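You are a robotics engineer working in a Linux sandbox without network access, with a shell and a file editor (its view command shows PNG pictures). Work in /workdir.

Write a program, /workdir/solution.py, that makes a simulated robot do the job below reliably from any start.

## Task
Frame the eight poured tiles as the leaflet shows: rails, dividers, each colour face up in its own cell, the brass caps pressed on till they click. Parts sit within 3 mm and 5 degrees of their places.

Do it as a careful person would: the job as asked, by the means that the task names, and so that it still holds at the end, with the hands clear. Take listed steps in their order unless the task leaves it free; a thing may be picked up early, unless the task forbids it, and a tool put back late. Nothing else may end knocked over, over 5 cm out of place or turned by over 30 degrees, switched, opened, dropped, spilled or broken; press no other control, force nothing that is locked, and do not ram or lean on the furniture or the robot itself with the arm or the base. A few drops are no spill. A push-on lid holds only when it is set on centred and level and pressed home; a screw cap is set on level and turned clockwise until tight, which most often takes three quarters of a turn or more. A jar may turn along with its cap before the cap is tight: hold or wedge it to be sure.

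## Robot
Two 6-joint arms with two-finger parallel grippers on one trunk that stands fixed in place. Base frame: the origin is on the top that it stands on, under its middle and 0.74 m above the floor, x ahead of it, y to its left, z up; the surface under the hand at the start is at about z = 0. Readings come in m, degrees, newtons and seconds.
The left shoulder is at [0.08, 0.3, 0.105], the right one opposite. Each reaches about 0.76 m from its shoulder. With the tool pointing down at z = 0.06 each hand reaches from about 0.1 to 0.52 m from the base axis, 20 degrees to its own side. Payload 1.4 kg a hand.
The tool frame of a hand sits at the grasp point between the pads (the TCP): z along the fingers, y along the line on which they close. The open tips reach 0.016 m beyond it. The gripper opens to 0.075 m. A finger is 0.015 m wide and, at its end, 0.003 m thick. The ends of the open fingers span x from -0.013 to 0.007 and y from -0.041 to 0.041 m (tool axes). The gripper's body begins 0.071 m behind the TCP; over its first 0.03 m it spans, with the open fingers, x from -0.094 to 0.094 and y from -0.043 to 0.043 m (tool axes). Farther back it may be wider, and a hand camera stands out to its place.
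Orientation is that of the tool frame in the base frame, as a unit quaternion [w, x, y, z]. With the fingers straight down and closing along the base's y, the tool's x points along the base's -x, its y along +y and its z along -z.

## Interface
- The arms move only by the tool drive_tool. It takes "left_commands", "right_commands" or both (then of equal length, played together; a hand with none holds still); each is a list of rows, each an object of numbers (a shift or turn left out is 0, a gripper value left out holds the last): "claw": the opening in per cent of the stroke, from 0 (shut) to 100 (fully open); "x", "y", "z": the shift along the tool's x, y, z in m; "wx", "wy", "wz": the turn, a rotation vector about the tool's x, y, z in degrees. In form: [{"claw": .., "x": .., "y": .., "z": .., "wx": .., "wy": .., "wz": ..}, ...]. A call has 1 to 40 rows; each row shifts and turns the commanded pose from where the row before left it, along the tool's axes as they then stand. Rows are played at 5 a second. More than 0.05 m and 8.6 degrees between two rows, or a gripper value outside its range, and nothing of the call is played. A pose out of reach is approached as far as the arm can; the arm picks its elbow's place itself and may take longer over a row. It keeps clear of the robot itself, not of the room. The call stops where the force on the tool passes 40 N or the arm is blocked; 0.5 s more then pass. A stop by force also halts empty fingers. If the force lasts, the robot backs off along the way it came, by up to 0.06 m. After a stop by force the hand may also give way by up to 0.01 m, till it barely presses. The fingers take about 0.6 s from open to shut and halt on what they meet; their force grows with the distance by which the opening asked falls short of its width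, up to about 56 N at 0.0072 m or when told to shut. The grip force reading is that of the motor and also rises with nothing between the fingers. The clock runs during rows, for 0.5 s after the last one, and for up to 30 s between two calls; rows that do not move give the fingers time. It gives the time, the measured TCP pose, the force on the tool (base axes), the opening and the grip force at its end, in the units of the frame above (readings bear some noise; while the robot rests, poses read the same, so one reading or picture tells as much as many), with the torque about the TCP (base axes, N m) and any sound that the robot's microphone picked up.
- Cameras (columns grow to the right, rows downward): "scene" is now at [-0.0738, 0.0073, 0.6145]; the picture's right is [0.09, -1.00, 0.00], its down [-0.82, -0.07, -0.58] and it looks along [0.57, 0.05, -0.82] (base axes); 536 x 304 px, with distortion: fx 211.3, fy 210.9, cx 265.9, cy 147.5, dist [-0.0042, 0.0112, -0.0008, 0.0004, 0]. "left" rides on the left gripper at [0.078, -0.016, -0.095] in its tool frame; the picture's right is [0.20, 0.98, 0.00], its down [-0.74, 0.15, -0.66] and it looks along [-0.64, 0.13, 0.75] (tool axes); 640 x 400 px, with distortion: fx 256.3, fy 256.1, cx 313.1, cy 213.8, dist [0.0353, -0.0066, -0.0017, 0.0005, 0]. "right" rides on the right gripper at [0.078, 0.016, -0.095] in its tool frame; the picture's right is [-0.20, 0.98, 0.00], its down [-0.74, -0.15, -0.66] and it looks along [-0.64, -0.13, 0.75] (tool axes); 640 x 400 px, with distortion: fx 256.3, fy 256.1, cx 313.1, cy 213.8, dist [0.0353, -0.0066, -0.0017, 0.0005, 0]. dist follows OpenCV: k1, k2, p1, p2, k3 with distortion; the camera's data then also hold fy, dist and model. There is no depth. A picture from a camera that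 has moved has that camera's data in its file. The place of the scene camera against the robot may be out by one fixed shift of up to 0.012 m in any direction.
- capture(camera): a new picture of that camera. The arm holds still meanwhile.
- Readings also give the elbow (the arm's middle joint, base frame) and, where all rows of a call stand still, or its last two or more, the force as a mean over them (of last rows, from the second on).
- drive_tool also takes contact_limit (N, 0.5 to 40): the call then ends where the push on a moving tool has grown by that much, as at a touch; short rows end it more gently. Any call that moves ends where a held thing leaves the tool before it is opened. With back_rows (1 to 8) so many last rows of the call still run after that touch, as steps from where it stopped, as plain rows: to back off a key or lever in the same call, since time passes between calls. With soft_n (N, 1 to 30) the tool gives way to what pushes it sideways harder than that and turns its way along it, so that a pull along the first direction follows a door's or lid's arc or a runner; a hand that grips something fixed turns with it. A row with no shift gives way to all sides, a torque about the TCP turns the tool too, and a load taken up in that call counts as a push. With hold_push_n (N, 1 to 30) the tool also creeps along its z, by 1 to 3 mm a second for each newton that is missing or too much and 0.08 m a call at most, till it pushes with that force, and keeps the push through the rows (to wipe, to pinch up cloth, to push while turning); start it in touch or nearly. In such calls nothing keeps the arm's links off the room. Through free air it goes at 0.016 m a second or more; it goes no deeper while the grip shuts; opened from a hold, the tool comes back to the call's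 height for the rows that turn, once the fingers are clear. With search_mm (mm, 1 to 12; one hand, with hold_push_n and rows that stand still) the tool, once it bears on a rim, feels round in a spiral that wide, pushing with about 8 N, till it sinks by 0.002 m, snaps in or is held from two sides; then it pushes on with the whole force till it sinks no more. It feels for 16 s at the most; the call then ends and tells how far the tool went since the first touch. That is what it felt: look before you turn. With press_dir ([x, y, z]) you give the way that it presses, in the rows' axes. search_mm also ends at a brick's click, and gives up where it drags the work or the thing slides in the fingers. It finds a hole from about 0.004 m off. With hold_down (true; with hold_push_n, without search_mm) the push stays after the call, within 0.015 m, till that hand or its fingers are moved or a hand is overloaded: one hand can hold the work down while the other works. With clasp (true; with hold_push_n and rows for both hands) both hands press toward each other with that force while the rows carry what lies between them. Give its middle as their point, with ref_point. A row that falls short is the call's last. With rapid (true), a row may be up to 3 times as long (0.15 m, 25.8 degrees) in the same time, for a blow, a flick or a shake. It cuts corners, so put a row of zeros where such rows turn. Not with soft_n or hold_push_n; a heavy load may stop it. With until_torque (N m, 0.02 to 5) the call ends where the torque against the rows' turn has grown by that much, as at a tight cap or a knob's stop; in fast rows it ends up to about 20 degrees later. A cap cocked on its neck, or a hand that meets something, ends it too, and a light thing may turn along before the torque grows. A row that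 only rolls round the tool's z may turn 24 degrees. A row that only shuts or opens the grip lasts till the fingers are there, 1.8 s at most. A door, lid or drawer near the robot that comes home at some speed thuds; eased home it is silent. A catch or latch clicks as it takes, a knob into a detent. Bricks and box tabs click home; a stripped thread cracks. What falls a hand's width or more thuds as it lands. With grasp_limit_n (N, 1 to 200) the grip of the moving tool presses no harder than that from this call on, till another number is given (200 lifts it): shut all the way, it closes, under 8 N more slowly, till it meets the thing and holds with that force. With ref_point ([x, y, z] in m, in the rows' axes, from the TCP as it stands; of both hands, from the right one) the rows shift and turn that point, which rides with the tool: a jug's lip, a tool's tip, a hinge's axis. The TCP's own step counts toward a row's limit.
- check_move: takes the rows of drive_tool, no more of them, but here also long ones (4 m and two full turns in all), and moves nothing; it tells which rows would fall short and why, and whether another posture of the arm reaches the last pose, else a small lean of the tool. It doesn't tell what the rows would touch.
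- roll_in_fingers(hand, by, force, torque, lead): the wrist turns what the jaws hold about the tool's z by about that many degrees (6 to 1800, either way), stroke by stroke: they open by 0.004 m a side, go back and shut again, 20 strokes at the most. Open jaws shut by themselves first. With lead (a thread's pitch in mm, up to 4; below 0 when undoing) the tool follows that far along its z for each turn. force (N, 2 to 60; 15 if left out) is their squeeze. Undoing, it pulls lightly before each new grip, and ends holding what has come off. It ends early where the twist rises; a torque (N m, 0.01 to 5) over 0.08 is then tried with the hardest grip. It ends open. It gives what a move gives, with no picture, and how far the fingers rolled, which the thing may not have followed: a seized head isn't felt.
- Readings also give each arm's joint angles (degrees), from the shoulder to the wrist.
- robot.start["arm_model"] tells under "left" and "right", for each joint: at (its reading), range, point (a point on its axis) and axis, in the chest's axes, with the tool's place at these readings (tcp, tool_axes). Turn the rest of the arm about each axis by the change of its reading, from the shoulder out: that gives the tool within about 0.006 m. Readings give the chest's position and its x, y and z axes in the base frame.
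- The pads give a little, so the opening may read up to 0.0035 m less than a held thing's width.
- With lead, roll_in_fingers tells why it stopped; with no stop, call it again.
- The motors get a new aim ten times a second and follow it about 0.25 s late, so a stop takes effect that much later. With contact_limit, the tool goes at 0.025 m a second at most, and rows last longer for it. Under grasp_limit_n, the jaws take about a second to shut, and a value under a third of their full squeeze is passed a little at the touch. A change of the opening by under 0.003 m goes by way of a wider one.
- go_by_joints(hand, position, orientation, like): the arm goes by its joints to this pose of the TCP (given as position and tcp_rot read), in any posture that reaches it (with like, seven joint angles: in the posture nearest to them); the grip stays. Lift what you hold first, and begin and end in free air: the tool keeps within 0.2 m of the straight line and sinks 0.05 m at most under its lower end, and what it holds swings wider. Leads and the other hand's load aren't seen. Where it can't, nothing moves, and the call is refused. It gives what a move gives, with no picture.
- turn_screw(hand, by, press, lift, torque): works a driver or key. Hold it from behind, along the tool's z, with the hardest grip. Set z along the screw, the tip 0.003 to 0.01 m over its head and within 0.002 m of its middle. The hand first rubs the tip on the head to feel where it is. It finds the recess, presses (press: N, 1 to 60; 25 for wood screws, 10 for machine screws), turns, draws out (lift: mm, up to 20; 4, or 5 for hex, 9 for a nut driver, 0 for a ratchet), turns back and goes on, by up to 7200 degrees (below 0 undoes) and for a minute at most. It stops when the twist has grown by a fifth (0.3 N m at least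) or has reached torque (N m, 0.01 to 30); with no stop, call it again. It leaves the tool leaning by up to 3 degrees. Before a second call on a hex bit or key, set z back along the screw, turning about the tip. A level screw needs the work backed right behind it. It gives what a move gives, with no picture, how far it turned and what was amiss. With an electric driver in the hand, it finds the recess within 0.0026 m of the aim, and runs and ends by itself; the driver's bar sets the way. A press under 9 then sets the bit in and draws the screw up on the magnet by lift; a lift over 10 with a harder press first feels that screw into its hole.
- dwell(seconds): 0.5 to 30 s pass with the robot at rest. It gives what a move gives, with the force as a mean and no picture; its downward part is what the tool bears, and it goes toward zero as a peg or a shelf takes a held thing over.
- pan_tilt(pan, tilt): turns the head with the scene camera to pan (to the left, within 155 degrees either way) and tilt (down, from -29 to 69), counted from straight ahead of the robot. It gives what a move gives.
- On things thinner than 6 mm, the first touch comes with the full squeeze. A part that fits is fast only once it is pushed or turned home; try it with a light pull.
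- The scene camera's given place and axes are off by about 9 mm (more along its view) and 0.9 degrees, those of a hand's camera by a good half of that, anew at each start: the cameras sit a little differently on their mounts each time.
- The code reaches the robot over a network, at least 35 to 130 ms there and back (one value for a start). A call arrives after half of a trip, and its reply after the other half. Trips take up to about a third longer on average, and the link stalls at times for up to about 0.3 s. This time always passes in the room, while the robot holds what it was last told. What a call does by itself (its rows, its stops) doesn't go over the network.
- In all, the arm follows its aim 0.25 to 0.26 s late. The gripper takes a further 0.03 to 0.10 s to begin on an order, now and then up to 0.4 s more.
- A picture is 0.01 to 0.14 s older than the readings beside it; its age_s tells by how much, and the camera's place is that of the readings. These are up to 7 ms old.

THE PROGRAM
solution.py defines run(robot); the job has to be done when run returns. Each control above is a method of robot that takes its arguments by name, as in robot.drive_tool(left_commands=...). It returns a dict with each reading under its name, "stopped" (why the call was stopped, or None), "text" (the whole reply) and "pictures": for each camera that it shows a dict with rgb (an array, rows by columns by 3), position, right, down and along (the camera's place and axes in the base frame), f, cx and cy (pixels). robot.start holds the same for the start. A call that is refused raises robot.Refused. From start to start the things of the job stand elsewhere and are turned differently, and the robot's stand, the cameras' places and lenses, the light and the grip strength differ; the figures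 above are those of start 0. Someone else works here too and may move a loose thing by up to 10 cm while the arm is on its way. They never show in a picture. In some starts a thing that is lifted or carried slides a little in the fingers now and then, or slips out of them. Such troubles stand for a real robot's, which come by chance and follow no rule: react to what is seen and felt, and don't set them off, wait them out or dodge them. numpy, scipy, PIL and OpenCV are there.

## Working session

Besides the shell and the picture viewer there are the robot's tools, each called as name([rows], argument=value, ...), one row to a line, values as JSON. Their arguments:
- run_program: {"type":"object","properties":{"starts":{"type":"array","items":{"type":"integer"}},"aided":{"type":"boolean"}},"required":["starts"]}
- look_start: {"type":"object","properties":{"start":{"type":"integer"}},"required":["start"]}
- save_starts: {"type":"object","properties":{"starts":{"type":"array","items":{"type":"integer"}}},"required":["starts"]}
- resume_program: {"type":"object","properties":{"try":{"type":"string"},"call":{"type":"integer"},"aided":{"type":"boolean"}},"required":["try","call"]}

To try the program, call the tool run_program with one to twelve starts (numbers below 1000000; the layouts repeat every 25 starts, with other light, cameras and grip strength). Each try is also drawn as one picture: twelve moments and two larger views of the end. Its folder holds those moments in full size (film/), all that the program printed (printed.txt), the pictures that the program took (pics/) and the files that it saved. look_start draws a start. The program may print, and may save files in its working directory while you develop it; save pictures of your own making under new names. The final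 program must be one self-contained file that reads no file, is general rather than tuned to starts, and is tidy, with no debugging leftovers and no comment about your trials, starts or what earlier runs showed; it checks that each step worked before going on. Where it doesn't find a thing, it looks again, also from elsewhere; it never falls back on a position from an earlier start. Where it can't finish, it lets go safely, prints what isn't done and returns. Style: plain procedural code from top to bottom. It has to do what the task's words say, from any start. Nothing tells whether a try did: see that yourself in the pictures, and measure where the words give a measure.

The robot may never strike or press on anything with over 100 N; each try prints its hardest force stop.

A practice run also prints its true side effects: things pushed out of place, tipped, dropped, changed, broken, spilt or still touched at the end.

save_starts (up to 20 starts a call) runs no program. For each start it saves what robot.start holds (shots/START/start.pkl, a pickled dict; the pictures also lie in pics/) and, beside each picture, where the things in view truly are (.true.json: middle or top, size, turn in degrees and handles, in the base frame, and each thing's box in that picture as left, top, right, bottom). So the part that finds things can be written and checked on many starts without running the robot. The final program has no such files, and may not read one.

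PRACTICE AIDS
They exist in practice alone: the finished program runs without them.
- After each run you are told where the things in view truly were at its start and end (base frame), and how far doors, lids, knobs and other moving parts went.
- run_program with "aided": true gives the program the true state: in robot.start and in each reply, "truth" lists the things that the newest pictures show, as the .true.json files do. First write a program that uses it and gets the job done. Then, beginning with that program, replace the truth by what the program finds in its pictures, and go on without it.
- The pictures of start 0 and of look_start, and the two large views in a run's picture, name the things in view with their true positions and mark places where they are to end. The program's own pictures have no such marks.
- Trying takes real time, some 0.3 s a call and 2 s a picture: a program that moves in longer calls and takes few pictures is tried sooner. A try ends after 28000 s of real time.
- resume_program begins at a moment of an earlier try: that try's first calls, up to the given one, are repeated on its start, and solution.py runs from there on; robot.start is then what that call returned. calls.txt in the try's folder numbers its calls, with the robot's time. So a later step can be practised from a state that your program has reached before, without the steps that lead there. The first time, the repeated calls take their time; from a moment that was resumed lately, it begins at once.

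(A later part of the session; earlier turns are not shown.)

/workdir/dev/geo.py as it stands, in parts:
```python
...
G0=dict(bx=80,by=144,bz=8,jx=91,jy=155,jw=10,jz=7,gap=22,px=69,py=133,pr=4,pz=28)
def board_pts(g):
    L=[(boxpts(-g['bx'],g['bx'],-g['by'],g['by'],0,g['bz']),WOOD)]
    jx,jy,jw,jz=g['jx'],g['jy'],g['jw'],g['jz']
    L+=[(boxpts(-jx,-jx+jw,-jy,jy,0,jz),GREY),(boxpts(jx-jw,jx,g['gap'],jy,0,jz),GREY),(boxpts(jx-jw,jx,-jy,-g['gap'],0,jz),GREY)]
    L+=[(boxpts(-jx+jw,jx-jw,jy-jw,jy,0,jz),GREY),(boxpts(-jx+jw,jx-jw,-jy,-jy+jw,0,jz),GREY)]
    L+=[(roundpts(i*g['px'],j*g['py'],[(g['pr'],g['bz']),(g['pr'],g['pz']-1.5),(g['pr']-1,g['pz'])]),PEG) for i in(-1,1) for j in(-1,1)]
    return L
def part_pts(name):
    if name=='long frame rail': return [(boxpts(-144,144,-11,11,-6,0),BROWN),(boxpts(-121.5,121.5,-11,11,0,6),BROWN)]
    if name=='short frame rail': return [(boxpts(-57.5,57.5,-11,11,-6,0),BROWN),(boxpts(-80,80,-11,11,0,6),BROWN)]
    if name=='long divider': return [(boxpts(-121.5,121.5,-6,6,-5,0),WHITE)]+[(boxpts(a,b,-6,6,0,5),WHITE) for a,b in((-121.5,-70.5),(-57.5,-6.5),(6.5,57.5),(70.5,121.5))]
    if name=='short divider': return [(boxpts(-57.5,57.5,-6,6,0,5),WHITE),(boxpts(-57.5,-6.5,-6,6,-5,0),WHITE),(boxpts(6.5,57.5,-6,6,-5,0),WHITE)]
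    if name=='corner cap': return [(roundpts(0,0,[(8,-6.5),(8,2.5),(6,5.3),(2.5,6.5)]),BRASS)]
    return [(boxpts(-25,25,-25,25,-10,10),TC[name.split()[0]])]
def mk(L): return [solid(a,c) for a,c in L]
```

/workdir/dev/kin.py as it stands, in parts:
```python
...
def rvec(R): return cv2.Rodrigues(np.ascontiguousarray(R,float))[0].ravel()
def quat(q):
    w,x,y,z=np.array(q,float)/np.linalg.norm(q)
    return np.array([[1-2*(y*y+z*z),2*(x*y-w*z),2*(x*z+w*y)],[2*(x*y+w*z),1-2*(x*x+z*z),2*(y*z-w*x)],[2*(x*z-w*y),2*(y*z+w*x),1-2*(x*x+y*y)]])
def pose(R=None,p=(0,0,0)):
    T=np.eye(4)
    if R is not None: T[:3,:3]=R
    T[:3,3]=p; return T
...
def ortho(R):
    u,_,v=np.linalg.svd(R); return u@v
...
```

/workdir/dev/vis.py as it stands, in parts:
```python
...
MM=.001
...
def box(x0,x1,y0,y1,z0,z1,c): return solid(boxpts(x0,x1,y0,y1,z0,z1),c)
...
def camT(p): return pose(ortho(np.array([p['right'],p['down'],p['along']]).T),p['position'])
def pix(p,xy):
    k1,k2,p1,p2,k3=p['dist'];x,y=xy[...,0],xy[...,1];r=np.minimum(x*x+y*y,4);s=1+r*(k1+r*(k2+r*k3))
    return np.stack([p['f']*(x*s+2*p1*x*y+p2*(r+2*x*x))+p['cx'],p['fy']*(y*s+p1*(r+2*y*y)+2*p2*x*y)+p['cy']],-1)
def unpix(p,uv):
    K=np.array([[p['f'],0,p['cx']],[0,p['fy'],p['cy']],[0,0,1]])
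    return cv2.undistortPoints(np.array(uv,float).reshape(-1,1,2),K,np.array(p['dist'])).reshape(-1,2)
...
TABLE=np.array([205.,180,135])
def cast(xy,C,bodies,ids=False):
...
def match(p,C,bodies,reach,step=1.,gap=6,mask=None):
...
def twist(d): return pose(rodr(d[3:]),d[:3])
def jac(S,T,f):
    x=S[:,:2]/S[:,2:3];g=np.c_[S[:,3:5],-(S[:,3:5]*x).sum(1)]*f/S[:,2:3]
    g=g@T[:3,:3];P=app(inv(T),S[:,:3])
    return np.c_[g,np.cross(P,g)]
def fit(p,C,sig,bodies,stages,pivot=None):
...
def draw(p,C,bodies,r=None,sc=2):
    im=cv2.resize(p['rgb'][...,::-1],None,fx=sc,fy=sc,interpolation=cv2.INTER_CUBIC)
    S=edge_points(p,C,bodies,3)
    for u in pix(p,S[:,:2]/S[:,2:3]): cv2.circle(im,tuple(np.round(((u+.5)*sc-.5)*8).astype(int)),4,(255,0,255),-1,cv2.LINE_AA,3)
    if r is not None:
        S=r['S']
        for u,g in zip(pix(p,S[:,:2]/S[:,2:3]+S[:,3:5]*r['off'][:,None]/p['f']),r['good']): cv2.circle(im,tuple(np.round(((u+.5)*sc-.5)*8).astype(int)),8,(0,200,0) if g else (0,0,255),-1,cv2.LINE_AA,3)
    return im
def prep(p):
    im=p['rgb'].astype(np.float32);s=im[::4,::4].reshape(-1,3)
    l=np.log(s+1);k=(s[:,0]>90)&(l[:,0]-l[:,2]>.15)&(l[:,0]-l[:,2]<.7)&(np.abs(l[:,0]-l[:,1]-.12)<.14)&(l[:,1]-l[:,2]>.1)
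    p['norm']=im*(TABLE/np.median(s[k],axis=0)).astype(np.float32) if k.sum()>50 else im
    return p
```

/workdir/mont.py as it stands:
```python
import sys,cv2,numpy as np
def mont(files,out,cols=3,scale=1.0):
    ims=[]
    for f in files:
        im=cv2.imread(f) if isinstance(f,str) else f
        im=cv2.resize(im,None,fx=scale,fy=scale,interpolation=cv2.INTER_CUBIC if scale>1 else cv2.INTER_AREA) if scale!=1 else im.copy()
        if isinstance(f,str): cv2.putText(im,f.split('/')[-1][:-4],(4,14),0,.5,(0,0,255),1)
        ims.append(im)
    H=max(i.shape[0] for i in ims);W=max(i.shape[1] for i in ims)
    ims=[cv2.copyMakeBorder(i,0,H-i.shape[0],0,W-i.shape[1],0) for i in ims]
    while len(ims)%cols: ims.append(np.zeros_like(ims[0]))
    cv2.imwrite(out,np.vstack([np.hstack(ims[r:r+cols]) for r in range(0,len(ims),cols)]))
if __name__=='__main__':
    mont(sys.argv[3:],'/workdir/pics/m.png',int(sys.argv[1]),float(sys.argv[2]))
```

View /workdir/pics/t.png

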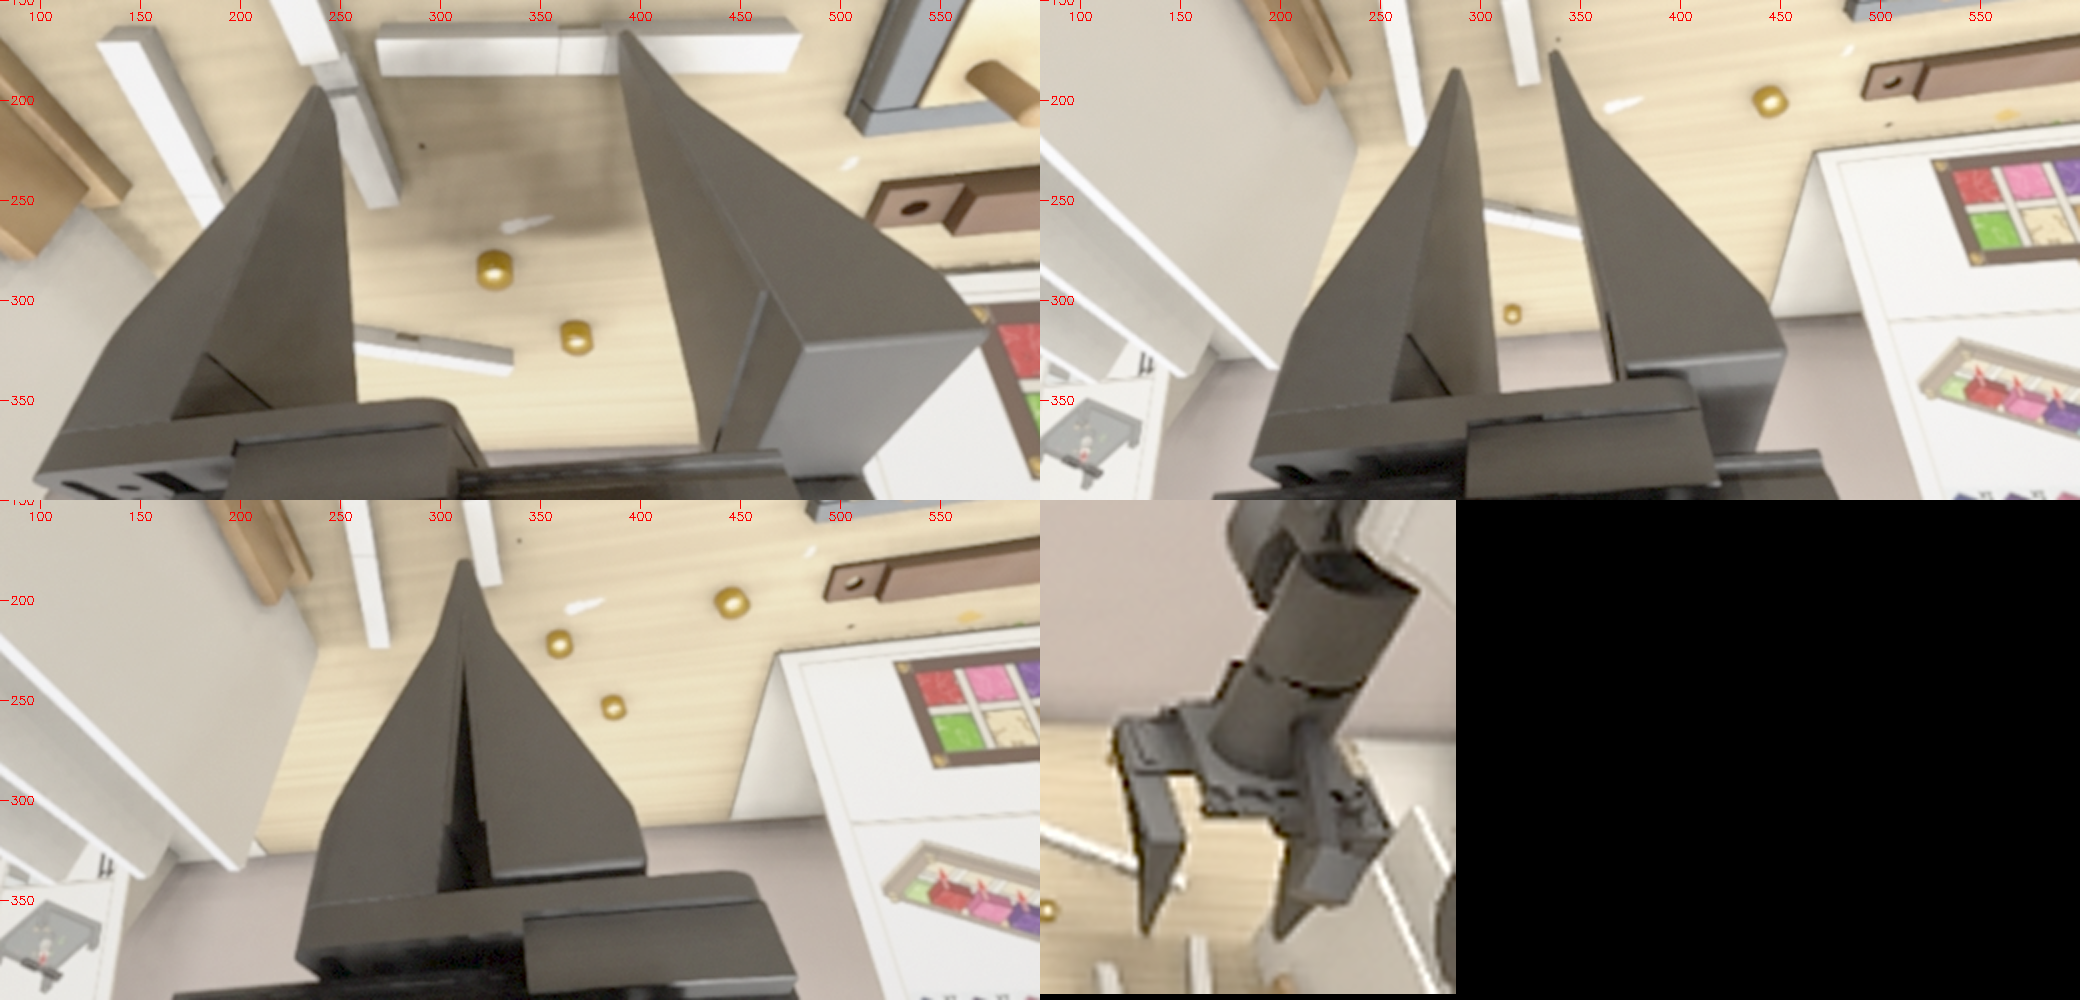

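```bash
cd /workdir; cat > t.py <<'E'
import sys,pickle,time; sys.path.insert(0,'dev')
from geo import *
np.set_printoptions(precision=1,suppress=True,linewidth=200)
s0=pickle.load(open('shots/0/start.pkl','rb'))
p=s0['pictures']['right']
Xs={}
for h in('left','right'):
    L=[]
    for s in range(40):
        st=pickle.load(open(f'shots/{s}/start.pkl','rb'))
        L.append(inv(pose(quat(st[h+'_tcp_rot']),st[h+'_position']))@camT(st['pictures'][h]))
    X=np.mean(L,0);print(np.round(X,5).tolist(),np.std(L,0)[:3,3]*1000);Xs[h]=X
X=Xs['right']
def tri(obs):
    A=[];b=[]
    for uv,dy,sg in obs:
        d=X[:3,:3]@np.r_[unpix(p,[uv])[0],1];d/=np.linalg.norm(d);o=X[:3,3]-[0,sg*dy,0]
        M=(np.eye(3)-np.outer(d,d));A.append(M@np.diag([1,sg,1]));b.append(M@o)
    A=np.vstack(A);b=np.concatenate(b);x=np.linalg.lstsq(A,b,rcond=None)[0];return x*1000,np.abs(A@x-b).max()*1000
print('tip',tri([((392.5,166),.0375,1),((314,180),0,1)]),tri([((238.5,193),.0375,-1),((310,180.5),0,-1)]))
print('kink',tri([((425,198.5),.0375,1),((328.5,217.5),0,1)]),tri([((213,231),.0375,-1),((297,224),0,-1)]))
print('kink2',tri([((552.5,286),.0375,1),((396.5,302.5),0,1)]),tri([((139,314),.0375,-1),((246,305),0,-1)]))
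print('corner',tri([((575,316.5),.0375,1),((403.5,330),0,1)]))
print('knuckle',tri([((483,325),.0375,1),((327,339),0,1)]))
print('bar',tri([((97,391),.0375,-1),((228,378),0,-1)]),tri([((303,351),.0375,-1),((454,337),0,-1)]))
E
python3 t.py
```

```text
[[0.2024, -0.73877, -0.64285, 0.07759], [0.9793, 0.15223, 0.13339, -0.0161], [-0.00068, -0.65654, 0.75429, -0.09387], [0.0, 0.0, 0.0, 1.0]] [0.7 0.7 0.2]
[[-0.20271, -0.7387, -0.64283, 0.07793], [0.97924, -0.15252, -0.13352, 0.01613], [0.00058, -0.65655, 0.75428, -0.09394], [0.0, 0.0, 0.0, 1.0]] [0.4 0.3 0.2]
tip (array([ 9.4,  2.3, 11.7]), np.float64(0.03602392790788035)) (array([ 8.9, -0.2, 12.4]), np.float64(0.039562817347529866))
kink (array([  9.8,   8.2, -16.5]), np.float64(0.5995687583884866)) (array([  8.1,   5.4, -15.1]), np.float64(0.9000179951930227))
kink2 (array([ 10.6,  25.3, -56.7]), np.float64(0.1909350293219786)) (array([  8.9,  19.9, -51. ]), np.float64(0.5020858882145152))
corner (array([ 10. ,  25.2, -64.1]), np.float64(0.03548305427963222))
knuckle (array([ 10.4,   5.8, -64.7]), np.float64(0.14340060056806936))
bar (array([  8.5,  20.5, -71.6]), np.float64(0.1623540844187532)) (array([  8.5, -36.5, -66.3]), np.float64(0.2310426383828057))
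```

```bash
cd /workdir; cat >> dev/geo.py <<'E'
XN={'left':pose(ortho(np.array([[0.2025,-0.7387,-0.6428],[0.9793,0.1524,0.1335],[0,-0.6565,0.7543]])),[.078,-.016,-.094]),
    'right':pose(ortho(np.array([[-0.2025,-0.7387,-0.6428],[0.9793,-0.1524,-0.1335],[0,-0.6565,0.7543]])),[.078,.016,-.094])}
F0=dict(xf=7,z0=16,b0=-2,i0=0,o0=2.4,z1=-12,b1=-20,i1=.5,o1=6.8,z2=-50,b2=-45,i2=3,o2=23,z3=-60,b3=-50,i3=4,o3=24)
def finger_pts(g,sg,pad=0):
    ring=lambda k:[[x,sg*y,g[f'z{k}']+(pad if k==0 else 0)] for x in(g['xf']+pad,g[f'b{k}']-pad) for y in(g[f'i{k}']-pad,g[f'o{k}']+pad)]
    return [(np.array(ring(k)+ring(k+1))*MM,BLACK) for k in range(3)]
def hand_bodies(T,opening,g=F0,pad=0,hide=True):
    B=[dict(solids=mk(finger_pts(g,sg,pad)),pose=T@pose(None,[0,sg*opening/2,0]),held=True,hide=hide,use=not hide) for sg in(-1,1)]
    return B+[dict(solids=[box(-60,9,-90,90,-100,-59,BLACK)],pose=T,held=True,hide=True,use=False)]
E
cat > cal1.py <<'E'
import sys,pickle,time; sys.path.insert(0,'dev')
from geo import *
from mont import mont
np.set_printoptions(precision=2,suppress=True,linewidth=200)
st,log=pickle.load(open('runs/005_start25/log.pkl','rb'))
caps=[l for l in log if l[0]=='cap']
B=mk(board_pts(G0))
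ims=[]
for l in caps[::5][:9]:
    h,p,r=l[1:4];prep(p);C=camT(p);T=C@inv(XN[h])
    bodies=[dict(solids=B,pose=pose(Rz(1),[.367,.028,0]))]+[dict(solids=mk(part_pts(t['name'])),pose=pose(Rz(t['yaw']),t['centre'])) for t in st['truth']]+hand_bodies(T,r[h+'_opening'],pad=2)
    ims.append(draw(p,C,bodies,sc=1))
    t=time.time();match(p,C,bodies,6);print(time.time()-t)
mont(ims,'pics/t.png',3,1)
E
python3 cal1.py
```

```text
0.06483888626098633
0.05363321304321289
0.09964275360107422
0.09010481834411621
0.08479547500610352
0.1240835189819336
0.08190631866455078
0.08324503898620605
0.06765484809875488
```

View /workdir/pics/t.png

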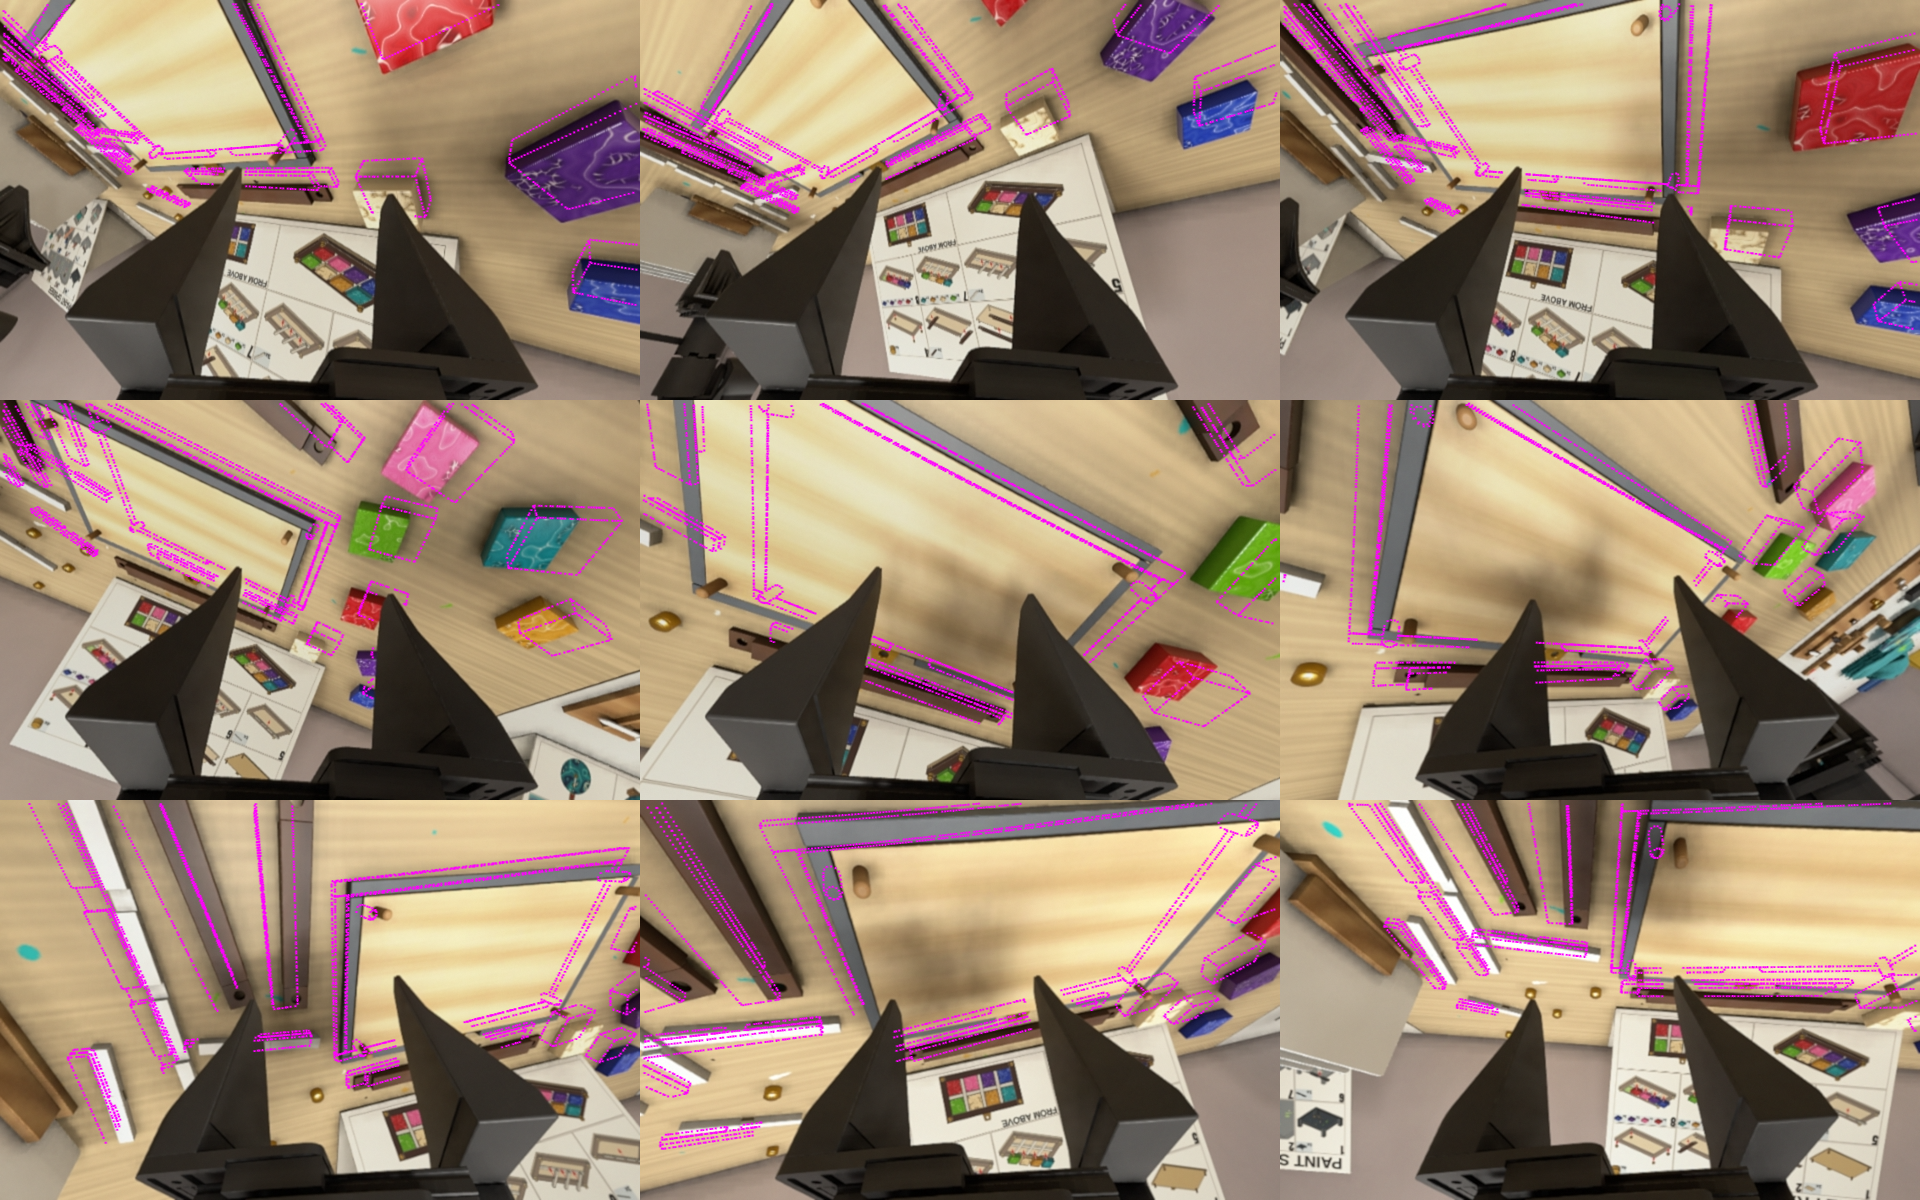

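```bash
cd /workdir; cat > cal1.py <<'E'
import sys,pickle,time; sys.path.insert(0,'dev')
from geo import *
from mont import mont
np.set_printoptions(precision=2,suppress=True,linewidth=200)
B=mk(board_pts(G0))
def coarse(p,C,bodies,sig,rng):
    h,w=p['rgb'].shape[:2];u,v=np.meshgrid(np.arange(0,w,5),np.arange(0,h,5));xy=unpix(p,np.c_[u.ravel(),v.ravel()])
    d,col,own=cast(xy,C,bodies)
    hide=np.array([b.get('hide',False) for b in bodies]+[False])[own]
    k=np.flatnonzero((own>=0)&~hide&(d<.4)&(np.linalg.norm(col-WOOD,axis=1)>30));k=rng.permutation(k)[:500]
    P=np.c_[xy[k],np.ones(len(k))]*d[k,None];col=col[k]
    hm=cv2.dilate(hide.reshape(u.shape).astype(np.uint8),np.ones((5,5)))
    f=lambda c:np.stack([np.log(c+15).mean(-1)*.7,np.log((c[...,0]+15)/(c[...,1]+15))*2,np.log((c[...,1]+15)/(c[...,2]+15))*2],-1)
    F=f(cv2.GaussianBlur(p['norm'],(0,0),1.5));fc=f(col);ft=f(TABLE)
    m=np.zeros(6);Sg=np.diag(sig**2)
    for it in range(9):
        X=rng.multivariate_normal(m,Sg,500)
        Q=P[None]-X[:,None,:3]-np.cross(X[:,None,3:],P[None]);uv=pix(p,Q[...,:2]/Q[...,2:]).round().astype(int)
        ok=(uv.min(-1)>=0)&(uv[...,0]<w)&(uv[...,1]<h);uu=uv[...,0].clip(0,w-1);vv=uv[...,1].clip(0,h-1);ok&=hm[vv//5,uu//5]==0
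        I=F[vv,uu];s=(np.exp(-((I-fc)**2).sum(-1)/.15)*ok).sum(1)
        e=X[np.argsort(-s)[:30]];m=e.mean(0);Sg=np.cov(e.T)*1.2+Sg*.1
    return C@twist(m)
rng=np.random.default_rng(0)
for s in(25,0,50,75):
  st,log=pickle.load(open(f'runs/005_start{s}/log.pkl','rb'))
  caps=[l for l in log if l[0]=='cap'];ims=[];out=[]
  truth={tuple(t['centre']):t for l in caps for t in l[4]}.values()
  for n,l in enumerate(caps):
    h,p,r=l[1:4];prep(p);C0=camT(p)
    bodies=[dict(solids=B,pose=pose(Rz(1),[.367,.028,0]))]+[dict(solids=mk(part_pts(t['name'])),pose=pose(Rz(t['yaw']),t['centre'])) for t in truth] if n==0 else bodies[:-3]
    sig=np.r_[[.008]*3,[.05]*3]
    C=coarse(p,C0,bodies+hand_bodies(C0@inv(XN[h]),r[h+'_opening'],pad=5),sig,rng)
    bodies=bodies+hand_bodies(C@inv(XN[h]),r[h+'_opening'],pad=5)
    C,f=fit(p,C,sig,bodies,[(16,3),(10,2),(5,1),(3,1)])
    e=err(C0,C);out.append(C)
    if s==25:
        if n%5==0: ims.append(draw(p,C,bodies,f,sc=1))
        if n%3==0: print(n,h,e[:3]*1000,np.degrees(e[3:]),f['good'].mean().round(2))
  if s==25: mont(ims[:9],'pics/t.png',3,1)
  pickle.dump(out,open(f'dev/c{s}.pkl','wb'))
E
time python3 cal1.py
```

```text
0 left [ 4.1  -5.54  5.78] [2.7  4.51 0.03] 0.56
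3 left [ 0.47 19.49 11.72] [5.91 0.68 1.42] 0.6
6 left [12.95  4.16 -4.22] [2.5  4.96 0.17] 0.55
9 left [12.41  5.92 -8.54] [5.6  1.33 1.35] 0.68
12 left [ 8.31  0.85 -7.77] [3.95 3.55 1.28] 0.69
15 left [ 8.12  0.67 -2.19] [3.96 3.78 0.77] 0.68
18 left [14.97 13.25 44.31] [4.25 5.99 1.35] 0.34
21 left [ 7.28  7.24 -6.6 ] [4.03 2.85 0.7 ] 0.71
24 right [ -3.18 -10.12  -2.3 ] [-3.21  0.04  0.92] 0.81
27 right [ -1.8  -12.12  -8.14] [-2.89 -0.45  1.28] 0.6
30 right [-1.45 -4.17  2.52] [-2.71 -1.12  2.28] 0.67
33 right [ 0.36 -8.05 -6.82] [-1.6  -0.43  2.12] 0.73
36 right [-1.83 -8.53  3.87] [-2.5   0.69  1.6 ] 0.67
39 right [-4.59 -9.9  -8.89] [-3.6  -0.69  1.02] 0.65
42 right [-1.48 -5.22 -2.5 ] [-2.16  0.47  2.18] 0.7
45 right [ -0.81 -11.54   0.86] [-3.76 -0.3   1.27] 0.79
real	3m27.594s
user	3m22.507s
sys	0m4.900s
```

View /workdir/pics/t.png

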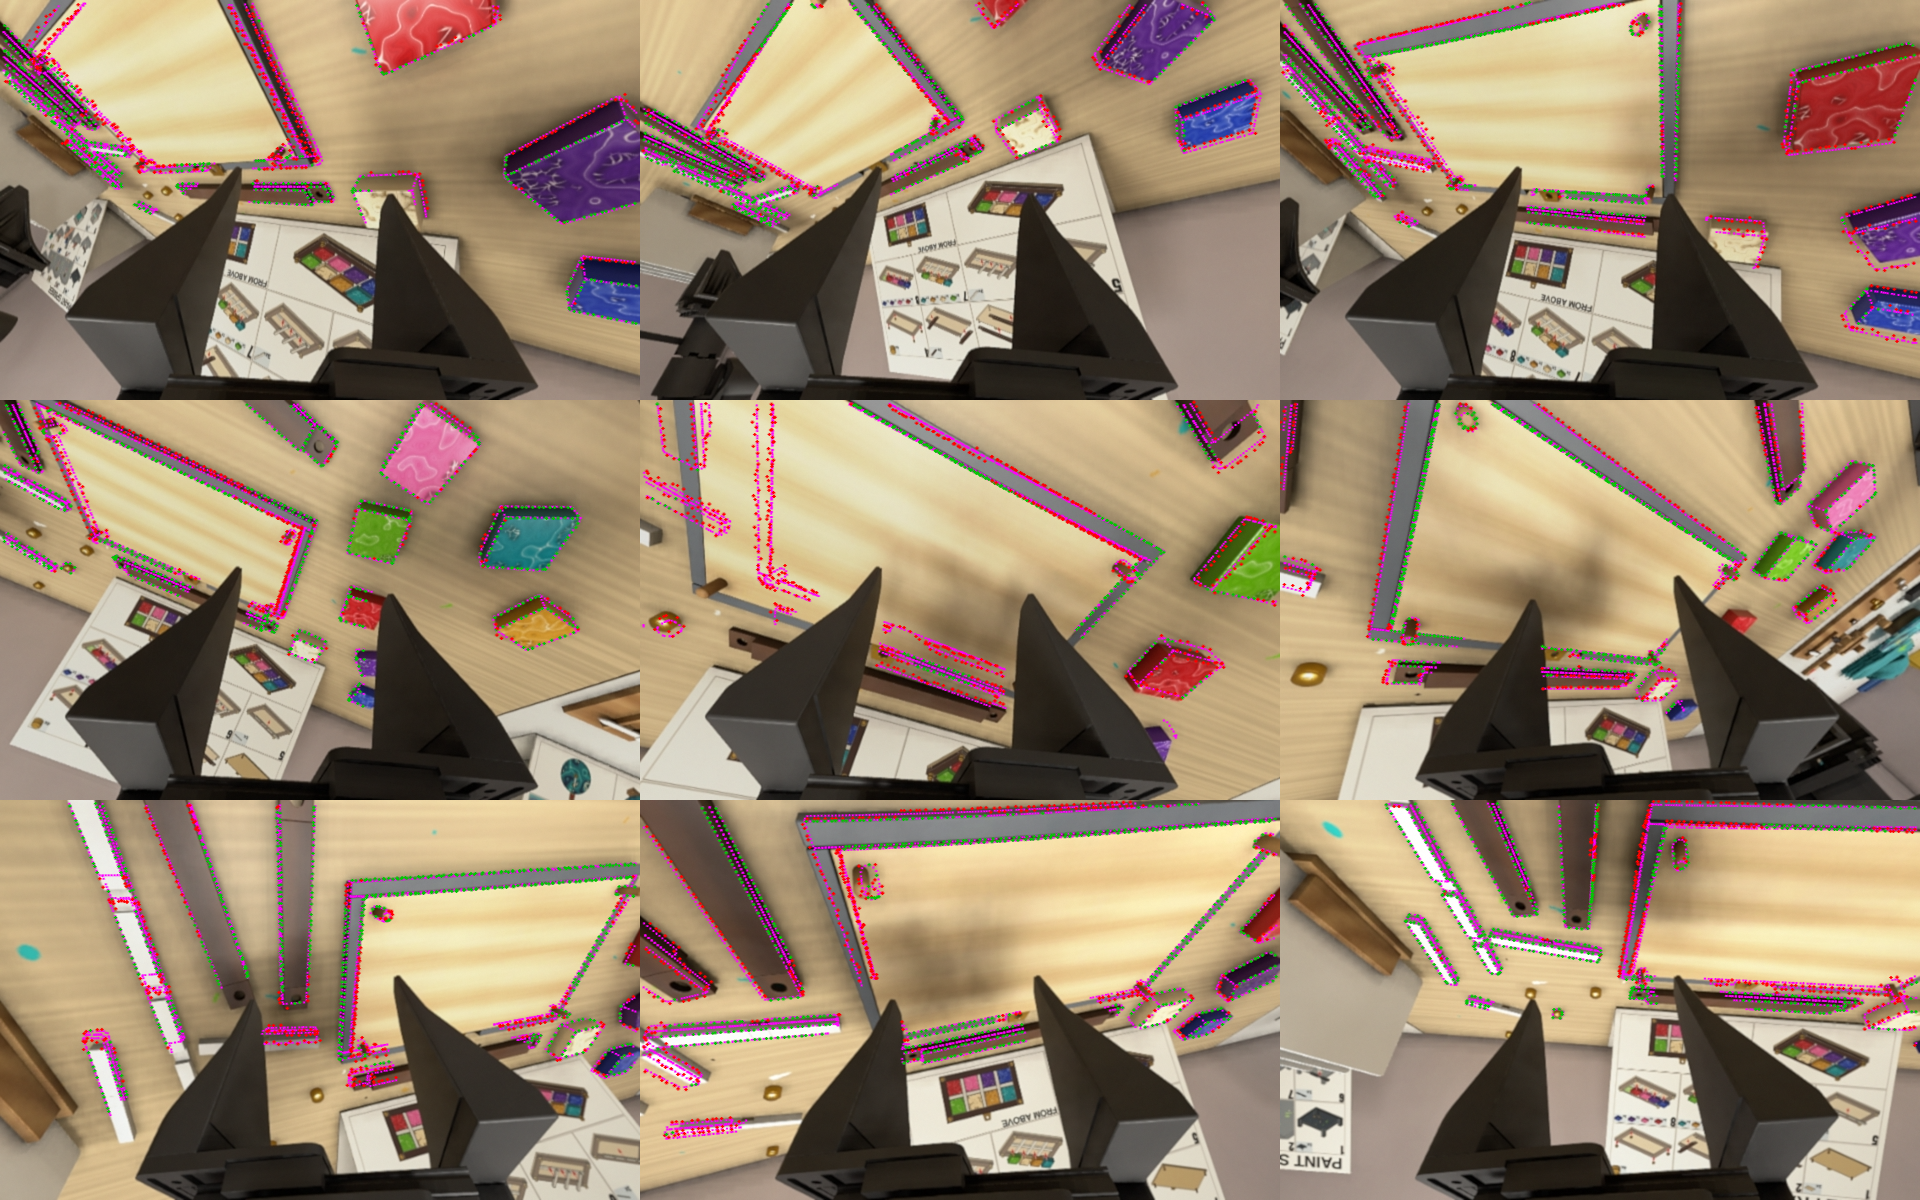

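```bash
cd /workdir; cat > dev/ba.py <<'E'
from geo import *
def ba(views,bodies,shape,keys,shapefun,stages,verbose=True):
    """views: dict(p,C,C0,extra(C)->bodies); bodies: world bodies with 'bsig'; shapefun(g)-> {body index: pts list}"""
    nb=len(bodies);nk=len(keys);N=6*len(views)+6*nb+nk;xb=np.zeros((nb,6));base=[b['pose'] for b in bodies]
    for reach,step in stages:
        P0=shapefun(shape);dP=[]
        for b,L in P0.items(): bodies[b]['solids']=mk(L)
        for k in keys:
            P1=shapefun({**shape,k:shape[k]+.01});dP.append({b:[(x[0]-y[0])/.01 for x,y in zip(P1[b],P0[b])] for b in P0})
        rows=[]
        for vi,v in enumerate(views):
            p,C=v['p'],v['C'];S,off,q=match(p,C,bodies+v['extra'](C),reach,step)
            own=S[:,5].astype(int);Jm=np.zeros((len(S),6+6*nb+nk));Jm[:,:6]=-jac(S,np.eye(4),p['f'])
            for b in np.unique(own):
                k=np.flatnonzero(own==b);j=jac(S[k],inv(C)@bodies[b]['pose'],p['f']);Jm[k,6+6*b:12+6*b]=j
                if b in P0:
                    for si in np.unique(S[k,6]).astype(int):
                        m=S[k,6]==si;a=S[k[m]];i0=a[:,7].astype(int);i1=a[:,8].astype(int);t=a[:,9:10]
                        for n in range(nk): Jm[k[m],6+6*nb+n]=((dP[n][b][si][i0]*(1-t)+dP[n][b][si][i1]*t)*j[m,:3]).sum(1)
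            rows.append((Jm,off,np.clip((q-.35)/.4,0,1)*np.clip(.25/S[:,2],0,1)**2,np.r_[6*vi:6*vi+6,6*len(views):N],S))
        dx=np.zeros(N);pr=np.r_[np.tile([.02]*3+[.1]*3,len(views)),*[b['bsig'] for b in bodies],[3.]*nk]
        x=np.r_[np.zeros(6*len(views)),xb.ravel(),np.zeros(nk)]
        for c in np.geomspace(reach,.4*step+.1*reach,5):
            H=np.diag(pr**-2.);g=-x/pr**2
            for Jm,off,w0,ix,S in rows:
                w=w0/(1+((off-Jm@dx[ix])/c)**2)**2/4;H[np.ix_(ix,ix)]+=Jm.T@(Jm*w[:,None]);g[ix]+=Jm.T@(w*off)
            dx=np.linalg.solve(H,g)
        for vi,(v,(Jm,off,w0,ix,S)) in enumerate(zip(views,rows)):
            v['C']=v['C']@twist(dx[6*vi:6*vi+6]);r=off-Jm@dx[ix];v['good']=(np.abs(r)<.8)[w0>.2].mean();v['med']=np.median(np.abs(r)[w0>.2]);v['S']=S;v['res']=r
        xb+=dx[6*len(views):N-nk].reshape(nb,6)
        for b in range(nb): bodies[b]['pose']=base[b]@twist(xb[b])
        for n,k in enumerate(keys): shape[k]+=dx[N-nk+n]
        if verbose: print({k:round(float(shape[k]),2) for k in keys},np.median([v['good'] for v in views]).round(2),np.median([v['med'] for v in views]).round(2),flush=True)
    return xb
E
cat > cal2.py <<'E'
import sys,pickle,time; sys.path.insert(0,'dev')
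from ba import *
np.set_printoptions(precision=2,suppress=True,linewidth=200)
for s in map(int,sys.argv[1:]):
  st,log=pickle.load(open(f'runs/005_start{s}/log.pkl','rb'));Cs=pickle.load(open(f'dev/c{s}.pkl','rb'))
  caps=[l for l in log if l[0]=='cap']
  truth={tuple(t['centre']):t for l in caps for t in l[4] if 'cap' not in t['name']}.values()
  bodies=[dict(solids=None,pose=pose(Rz(1),[.367,.028,0]),bsig=[.01,.01,1e-6,1e-6,1e-6,.05])]+[dict(solids=mk(part_pts(t['name'])),pose=pose(Rz(t['yaw']),t['centre']),bsig=[.0003,.0003,1e-6,1e-6,1e-6,.005]) for t in truth]
  views=[]
  for l,C in zip(caps,Cs):
    h,p,r=l[1:4];prep(p);hb=hand_bodies(inv(XN[h]),r[h+'_opening'],pad=5)
    views.append(dict(p=p,C=C,h=h,r=r,extra=lambda C,hb=hb:[{**b,'pose':C@b['pose']} for b in hb]))
  g=dict(G0)
  xb=ba(views,bodies,g,list(g),lambda g:{0:board_pts(g)},[(8,2),(5,1),(4,1),(3,1),(2,1)])
  print(bodies[0]['pose'][:3,3]*1000,np.degrees(rvec(bodies[0]['pose'][:3,:3])),np.array([v['good'] for v in views]))
  pickle.dump(([(v['C'],v['good']) for v in views],[b['pose'] for b in bodies],g),open(f'dev/d{s}.pkl','wb'))
E
export OPENBLAS_NUM_THREADS=1; (python3 cal2.py 25 0 > a.txt &  python3 cal2.py 50 75 > b.txt; wait); cat a.txt b.txt
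```

```text
{'bx': 79.97, 'by': 143.98, 'bz': 11.99, 'jx': 92.14, 'jy': 156.6, 'jw': 11.67, 'jz': 9.52, 'gap': 23.59, 'px': 69.3, 'py': 133.52, 'pr': 4.0, 'pz': 30.56} 0.69 0.47
{'bx': 79.95, 'by': 143.78, 'bz': 12.83, 'jx': 90.98, 'jy': 155.16, 'jw': 10.47, 'jz': 11.15, 'gap': 25.16, 'px': 69.04, 'py': 133.09, 'pr': 3.89, 'pz': 32.15} 0.89 0.25
{'bx': 79.91, 'by': 143.76, 'bz': 12.93, 'jx': 90.91, 'jy': 155.09, 'jw': 10.49, 'jz': 11.39, 'gap': 29.47, 'px': 69.02, 'py': 133.06, 'pr': 3.91, 'pz': 32.63} 0.9 0.21
{'bx': 79.91, 'by': 143.76, 'bz': 12.93, 'jx': 90.91, 'jy': 155.09, 'jw': 10.6, 'jz': 11.42, 'gap': 29.9, 'px': 69.02, 'py': 133.05, 'pr': 3.9, 'pz': 32.73} 0.91 0.2
{'bx': 79.91, 'by': 143.77, 'bz': 12.9, 'jx': 90.92, 'jy': 155.1, 'jw': 10.7, 'jz': 11.42, 'gap': 30.0, 'px': 69.01, 'py': 133.08, 'pr': 3.89, 'pz': 32.74} 0.92 0.19
[363.42  24.78   0.  ] [ 0.   -0.    0.03] [0.86 0.89 0.85 0.93 0.91 0.91 0.92 0.87 0.89 0.92 0.88 0.86 0.89 0.94 0.89 0.9  0.94 0.92 0.52 0.92 0.58 0.9  0.88 0.66 0.93 0.89 0.91 0.93 0.89 0.93 0.94 0.93 0.96 0.89 0.93 0.93 0.95 0.94 0.95
 0.94 0.92 0.91 0.92 0.95 0.95 0.97 0.91 0.91]
{'bx': 79.95, 'by': 143.97, 'bz': 12.02, 'jx': 92.06, 'jy': 156.51, 'jw': 11.45, 'jz': 9.64, 'gap': 24.96, 'px': 69.31, 'py': 133.55, 'pr': 3.97, 'pz': 30.71} 0.7 0.47
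{'bx': 79.95, 'by': 143.8, 'bz': 12.87, 'jx': 90.98, 'jy': 155.19, 'jw': 10.4, 'jz': 11.16, 'gap': 29.81, 'px': 69.03, 'py': 133.1, 'pr': 3.88, 'pz': 32.2} 0.89 0.25
{'bx': 79.91, 'by': 143.78, 'bz': 12.95, 'jx': 90.9, 'jy': 155.12, 'jw': 10.41, 'jz': 11.37, 'gap': 30.12, 'px': 68.99, 'py': 133.05, 'pr': 3.91, 'pz': 32.63} 0.9 0.22
{'bx': 79.92, 'by': 143.79, 'bz': 12.94, 'jx': 90.9, 'jy': 155.11, 'jw': 10.5, 'jz': 11.39, 'gap': 30.09, 'px': 69.01, 'py': 133.04, 'pr': 3.9, 'pz': 32.73} 0.9 0.21
{'bx': 79.92, 'by': 143.79, 'bz': 12.93, 'jx': 90.91, 'jy': 155.11, 'jw': 10.59, 'jz': 11.41, 'gap': 30.09, 'px': 69.01, 'py': 133.06, 'pr': 3.89, 'pz': 32.78} 0.91 0.2
[363.44  24.75   0.  ] [ 0.   -0.    0.02] [0.83 0.89 0.84 0.75 0.91 0.9  0.92 0.87 0.9  0.91 0.87 0.87 0.88 0.93 0.89 0.88 0.95 0.68 0.89 0.92 0.59 0.89 0.88 0.57 0.95 0.89 0.87 0.93 0.87 0.93 0.96 0.94 0.94 0.88 0.93 0.97 0.95 0.93 0.96
 0.95 0.95 0.89 0.91 0.93 0.96 0.97 0.91 0.9 ]
{'bx': 79.96, 'by': 144.07, 'bz': 12.03, 'jx': 92.02, 'jy': 156.53, 'jw': 11.42, 'jz': 9.72, 'gap': 22.5, 'px': 69.27, 'py': 133.58, 'pr': 3.97, 'pz': 30.67} 0.7 0.48
{'bx': 80.03, 'by': 143.92, 'bz': 12.84, 'jx': 90.98, 'jy': 155.21, 'jw': 10.31, 'jz': 11.15, 'gap': 22.56, 'px': 69.05, 'py': 133.16, 'pr': 3.88, 'pz': 32.12} 0.88 0.27
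{'bx': 80.0, 'by': 143.87, 'bz': 12.92, 'jx': 90.91, 'jy': 155.13, 'jw': 10.34, 'jz': 11.34, 'gap': 23.25, 'px': 69.03, 'py': 133.09, 'pr': 3.91, 'pz': 32.54} 0.89 0.23
{'bx': 80.0, 'by': 143.87, 'bz': 12.94, 'jx': 90.9, 'jy': 155.15, 'jw': 10.44, 'jz': 11.37, 'gap': 24.0, 'px': 69.03, 'py': 133.09, 'pr': 3.9, 'pz': 32.65} 0.89 0.22
{'bx': 80.01, 'by': 143.86, 'bz': 12.93, 'jx': 90.91, 'jy': 155.14, 'jw': 10.52, 'jz': 11.39, 'gap': 24.46, 'px': 69.05, 'py': 133.08, 'pr': 3.89, 'pz': 32.71} 0.9 0.22
[363.46  24.78   0.  ] [ 0.   -0.    0.03] [0.82 0.9  0.84 0.87 0.9  0.9  0.91 0.86 0.89 0.91 0.88 0.87 0.89 0.93 0.89 0.9  0.95 0.92 0.87 0.91 0.8  0.88 0.88 0.54 0.95 0.91 0.91 0.93 0.85 0.91 0.96 0.93 0.92 0.86 0.94 0.89 0.92 0.93 0.91
 0.91 0.89 0.89 0.84 0.92 0.92 0.96 0.89 0.89]
{'bx': 79.85, 'by': 143.88, 'bz': 12.09, 'jx': 91.98, 'jy': 156.39, 'jw': 11.41, 'jz': 9.76, 'gap': 23.23, 'px': 69.22, 'py': 133.52, 'pr': 4.0, 'pz': 30.77} 0.71 0.44
{'bx': 79.9, 'by': 143.82, 'bz': 12.75, 'jx': 90.97, 'jy': 155.14, 'jw': 10.34, 'jz': 11.23, 'gap': 23.82, 'px': 69.02, 'py': 133.13, 'pr': 3.9, 'pz': 32.25} 0.9 0.22
{'bx': 79.87, 'by': 143.78, 'bz': 12.84, 'jx': 90.91, 'jy': 155.05, 'jw': 10.36, 'jz': 11.44, 'gap': 24.35, 'px': 69.0, 'py': 133.05, 'pr': 3.93, 'pz': 32.6} 0.91 0.18
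{'bx': 79.87, 'by': 143.76, 'bz': 12.86, 'jx': 90.9, 'jy': 155.04, 'jw': 10.42, 'jz': 11.49, 'gap': 25.04, 'px': 69.0, 'py': 133.04, 'pr': 3.93, 'pz': 32.68} 0.92 0.18
{'bx': 79.89, 'by': 143.77, 'bz': 12.85, 'jx': 90.91, 'jy': 155.04, 'jw': 10.5, 'jz': 11.49, 'gap': 25.56, 'px': 69.02, 'py': 133.05, 'pr': 3.92, 'pz': 32.71} 0.92 0.18
[363.36  24.74   0.  ] [ 0.   -0.    0.03] [0.87 0.9  0.88 0.88 0.9  0.92 0.92 0.9  0.9  0.93 0.9  0.89 0.91 0.94 0.9  0.93 0.97 0.96 0.86 0.95 0.79 0.9  0.89 0.94 0.96 0.91 0.9  0.94 0.91 0.93 0.94 0.94 0.95 0.89 0.93 0.96 0.94 0.95 0.96
 0.96 0.96 0.9  0.92 0.94 0.95 0.97 0.92 0.92]
```

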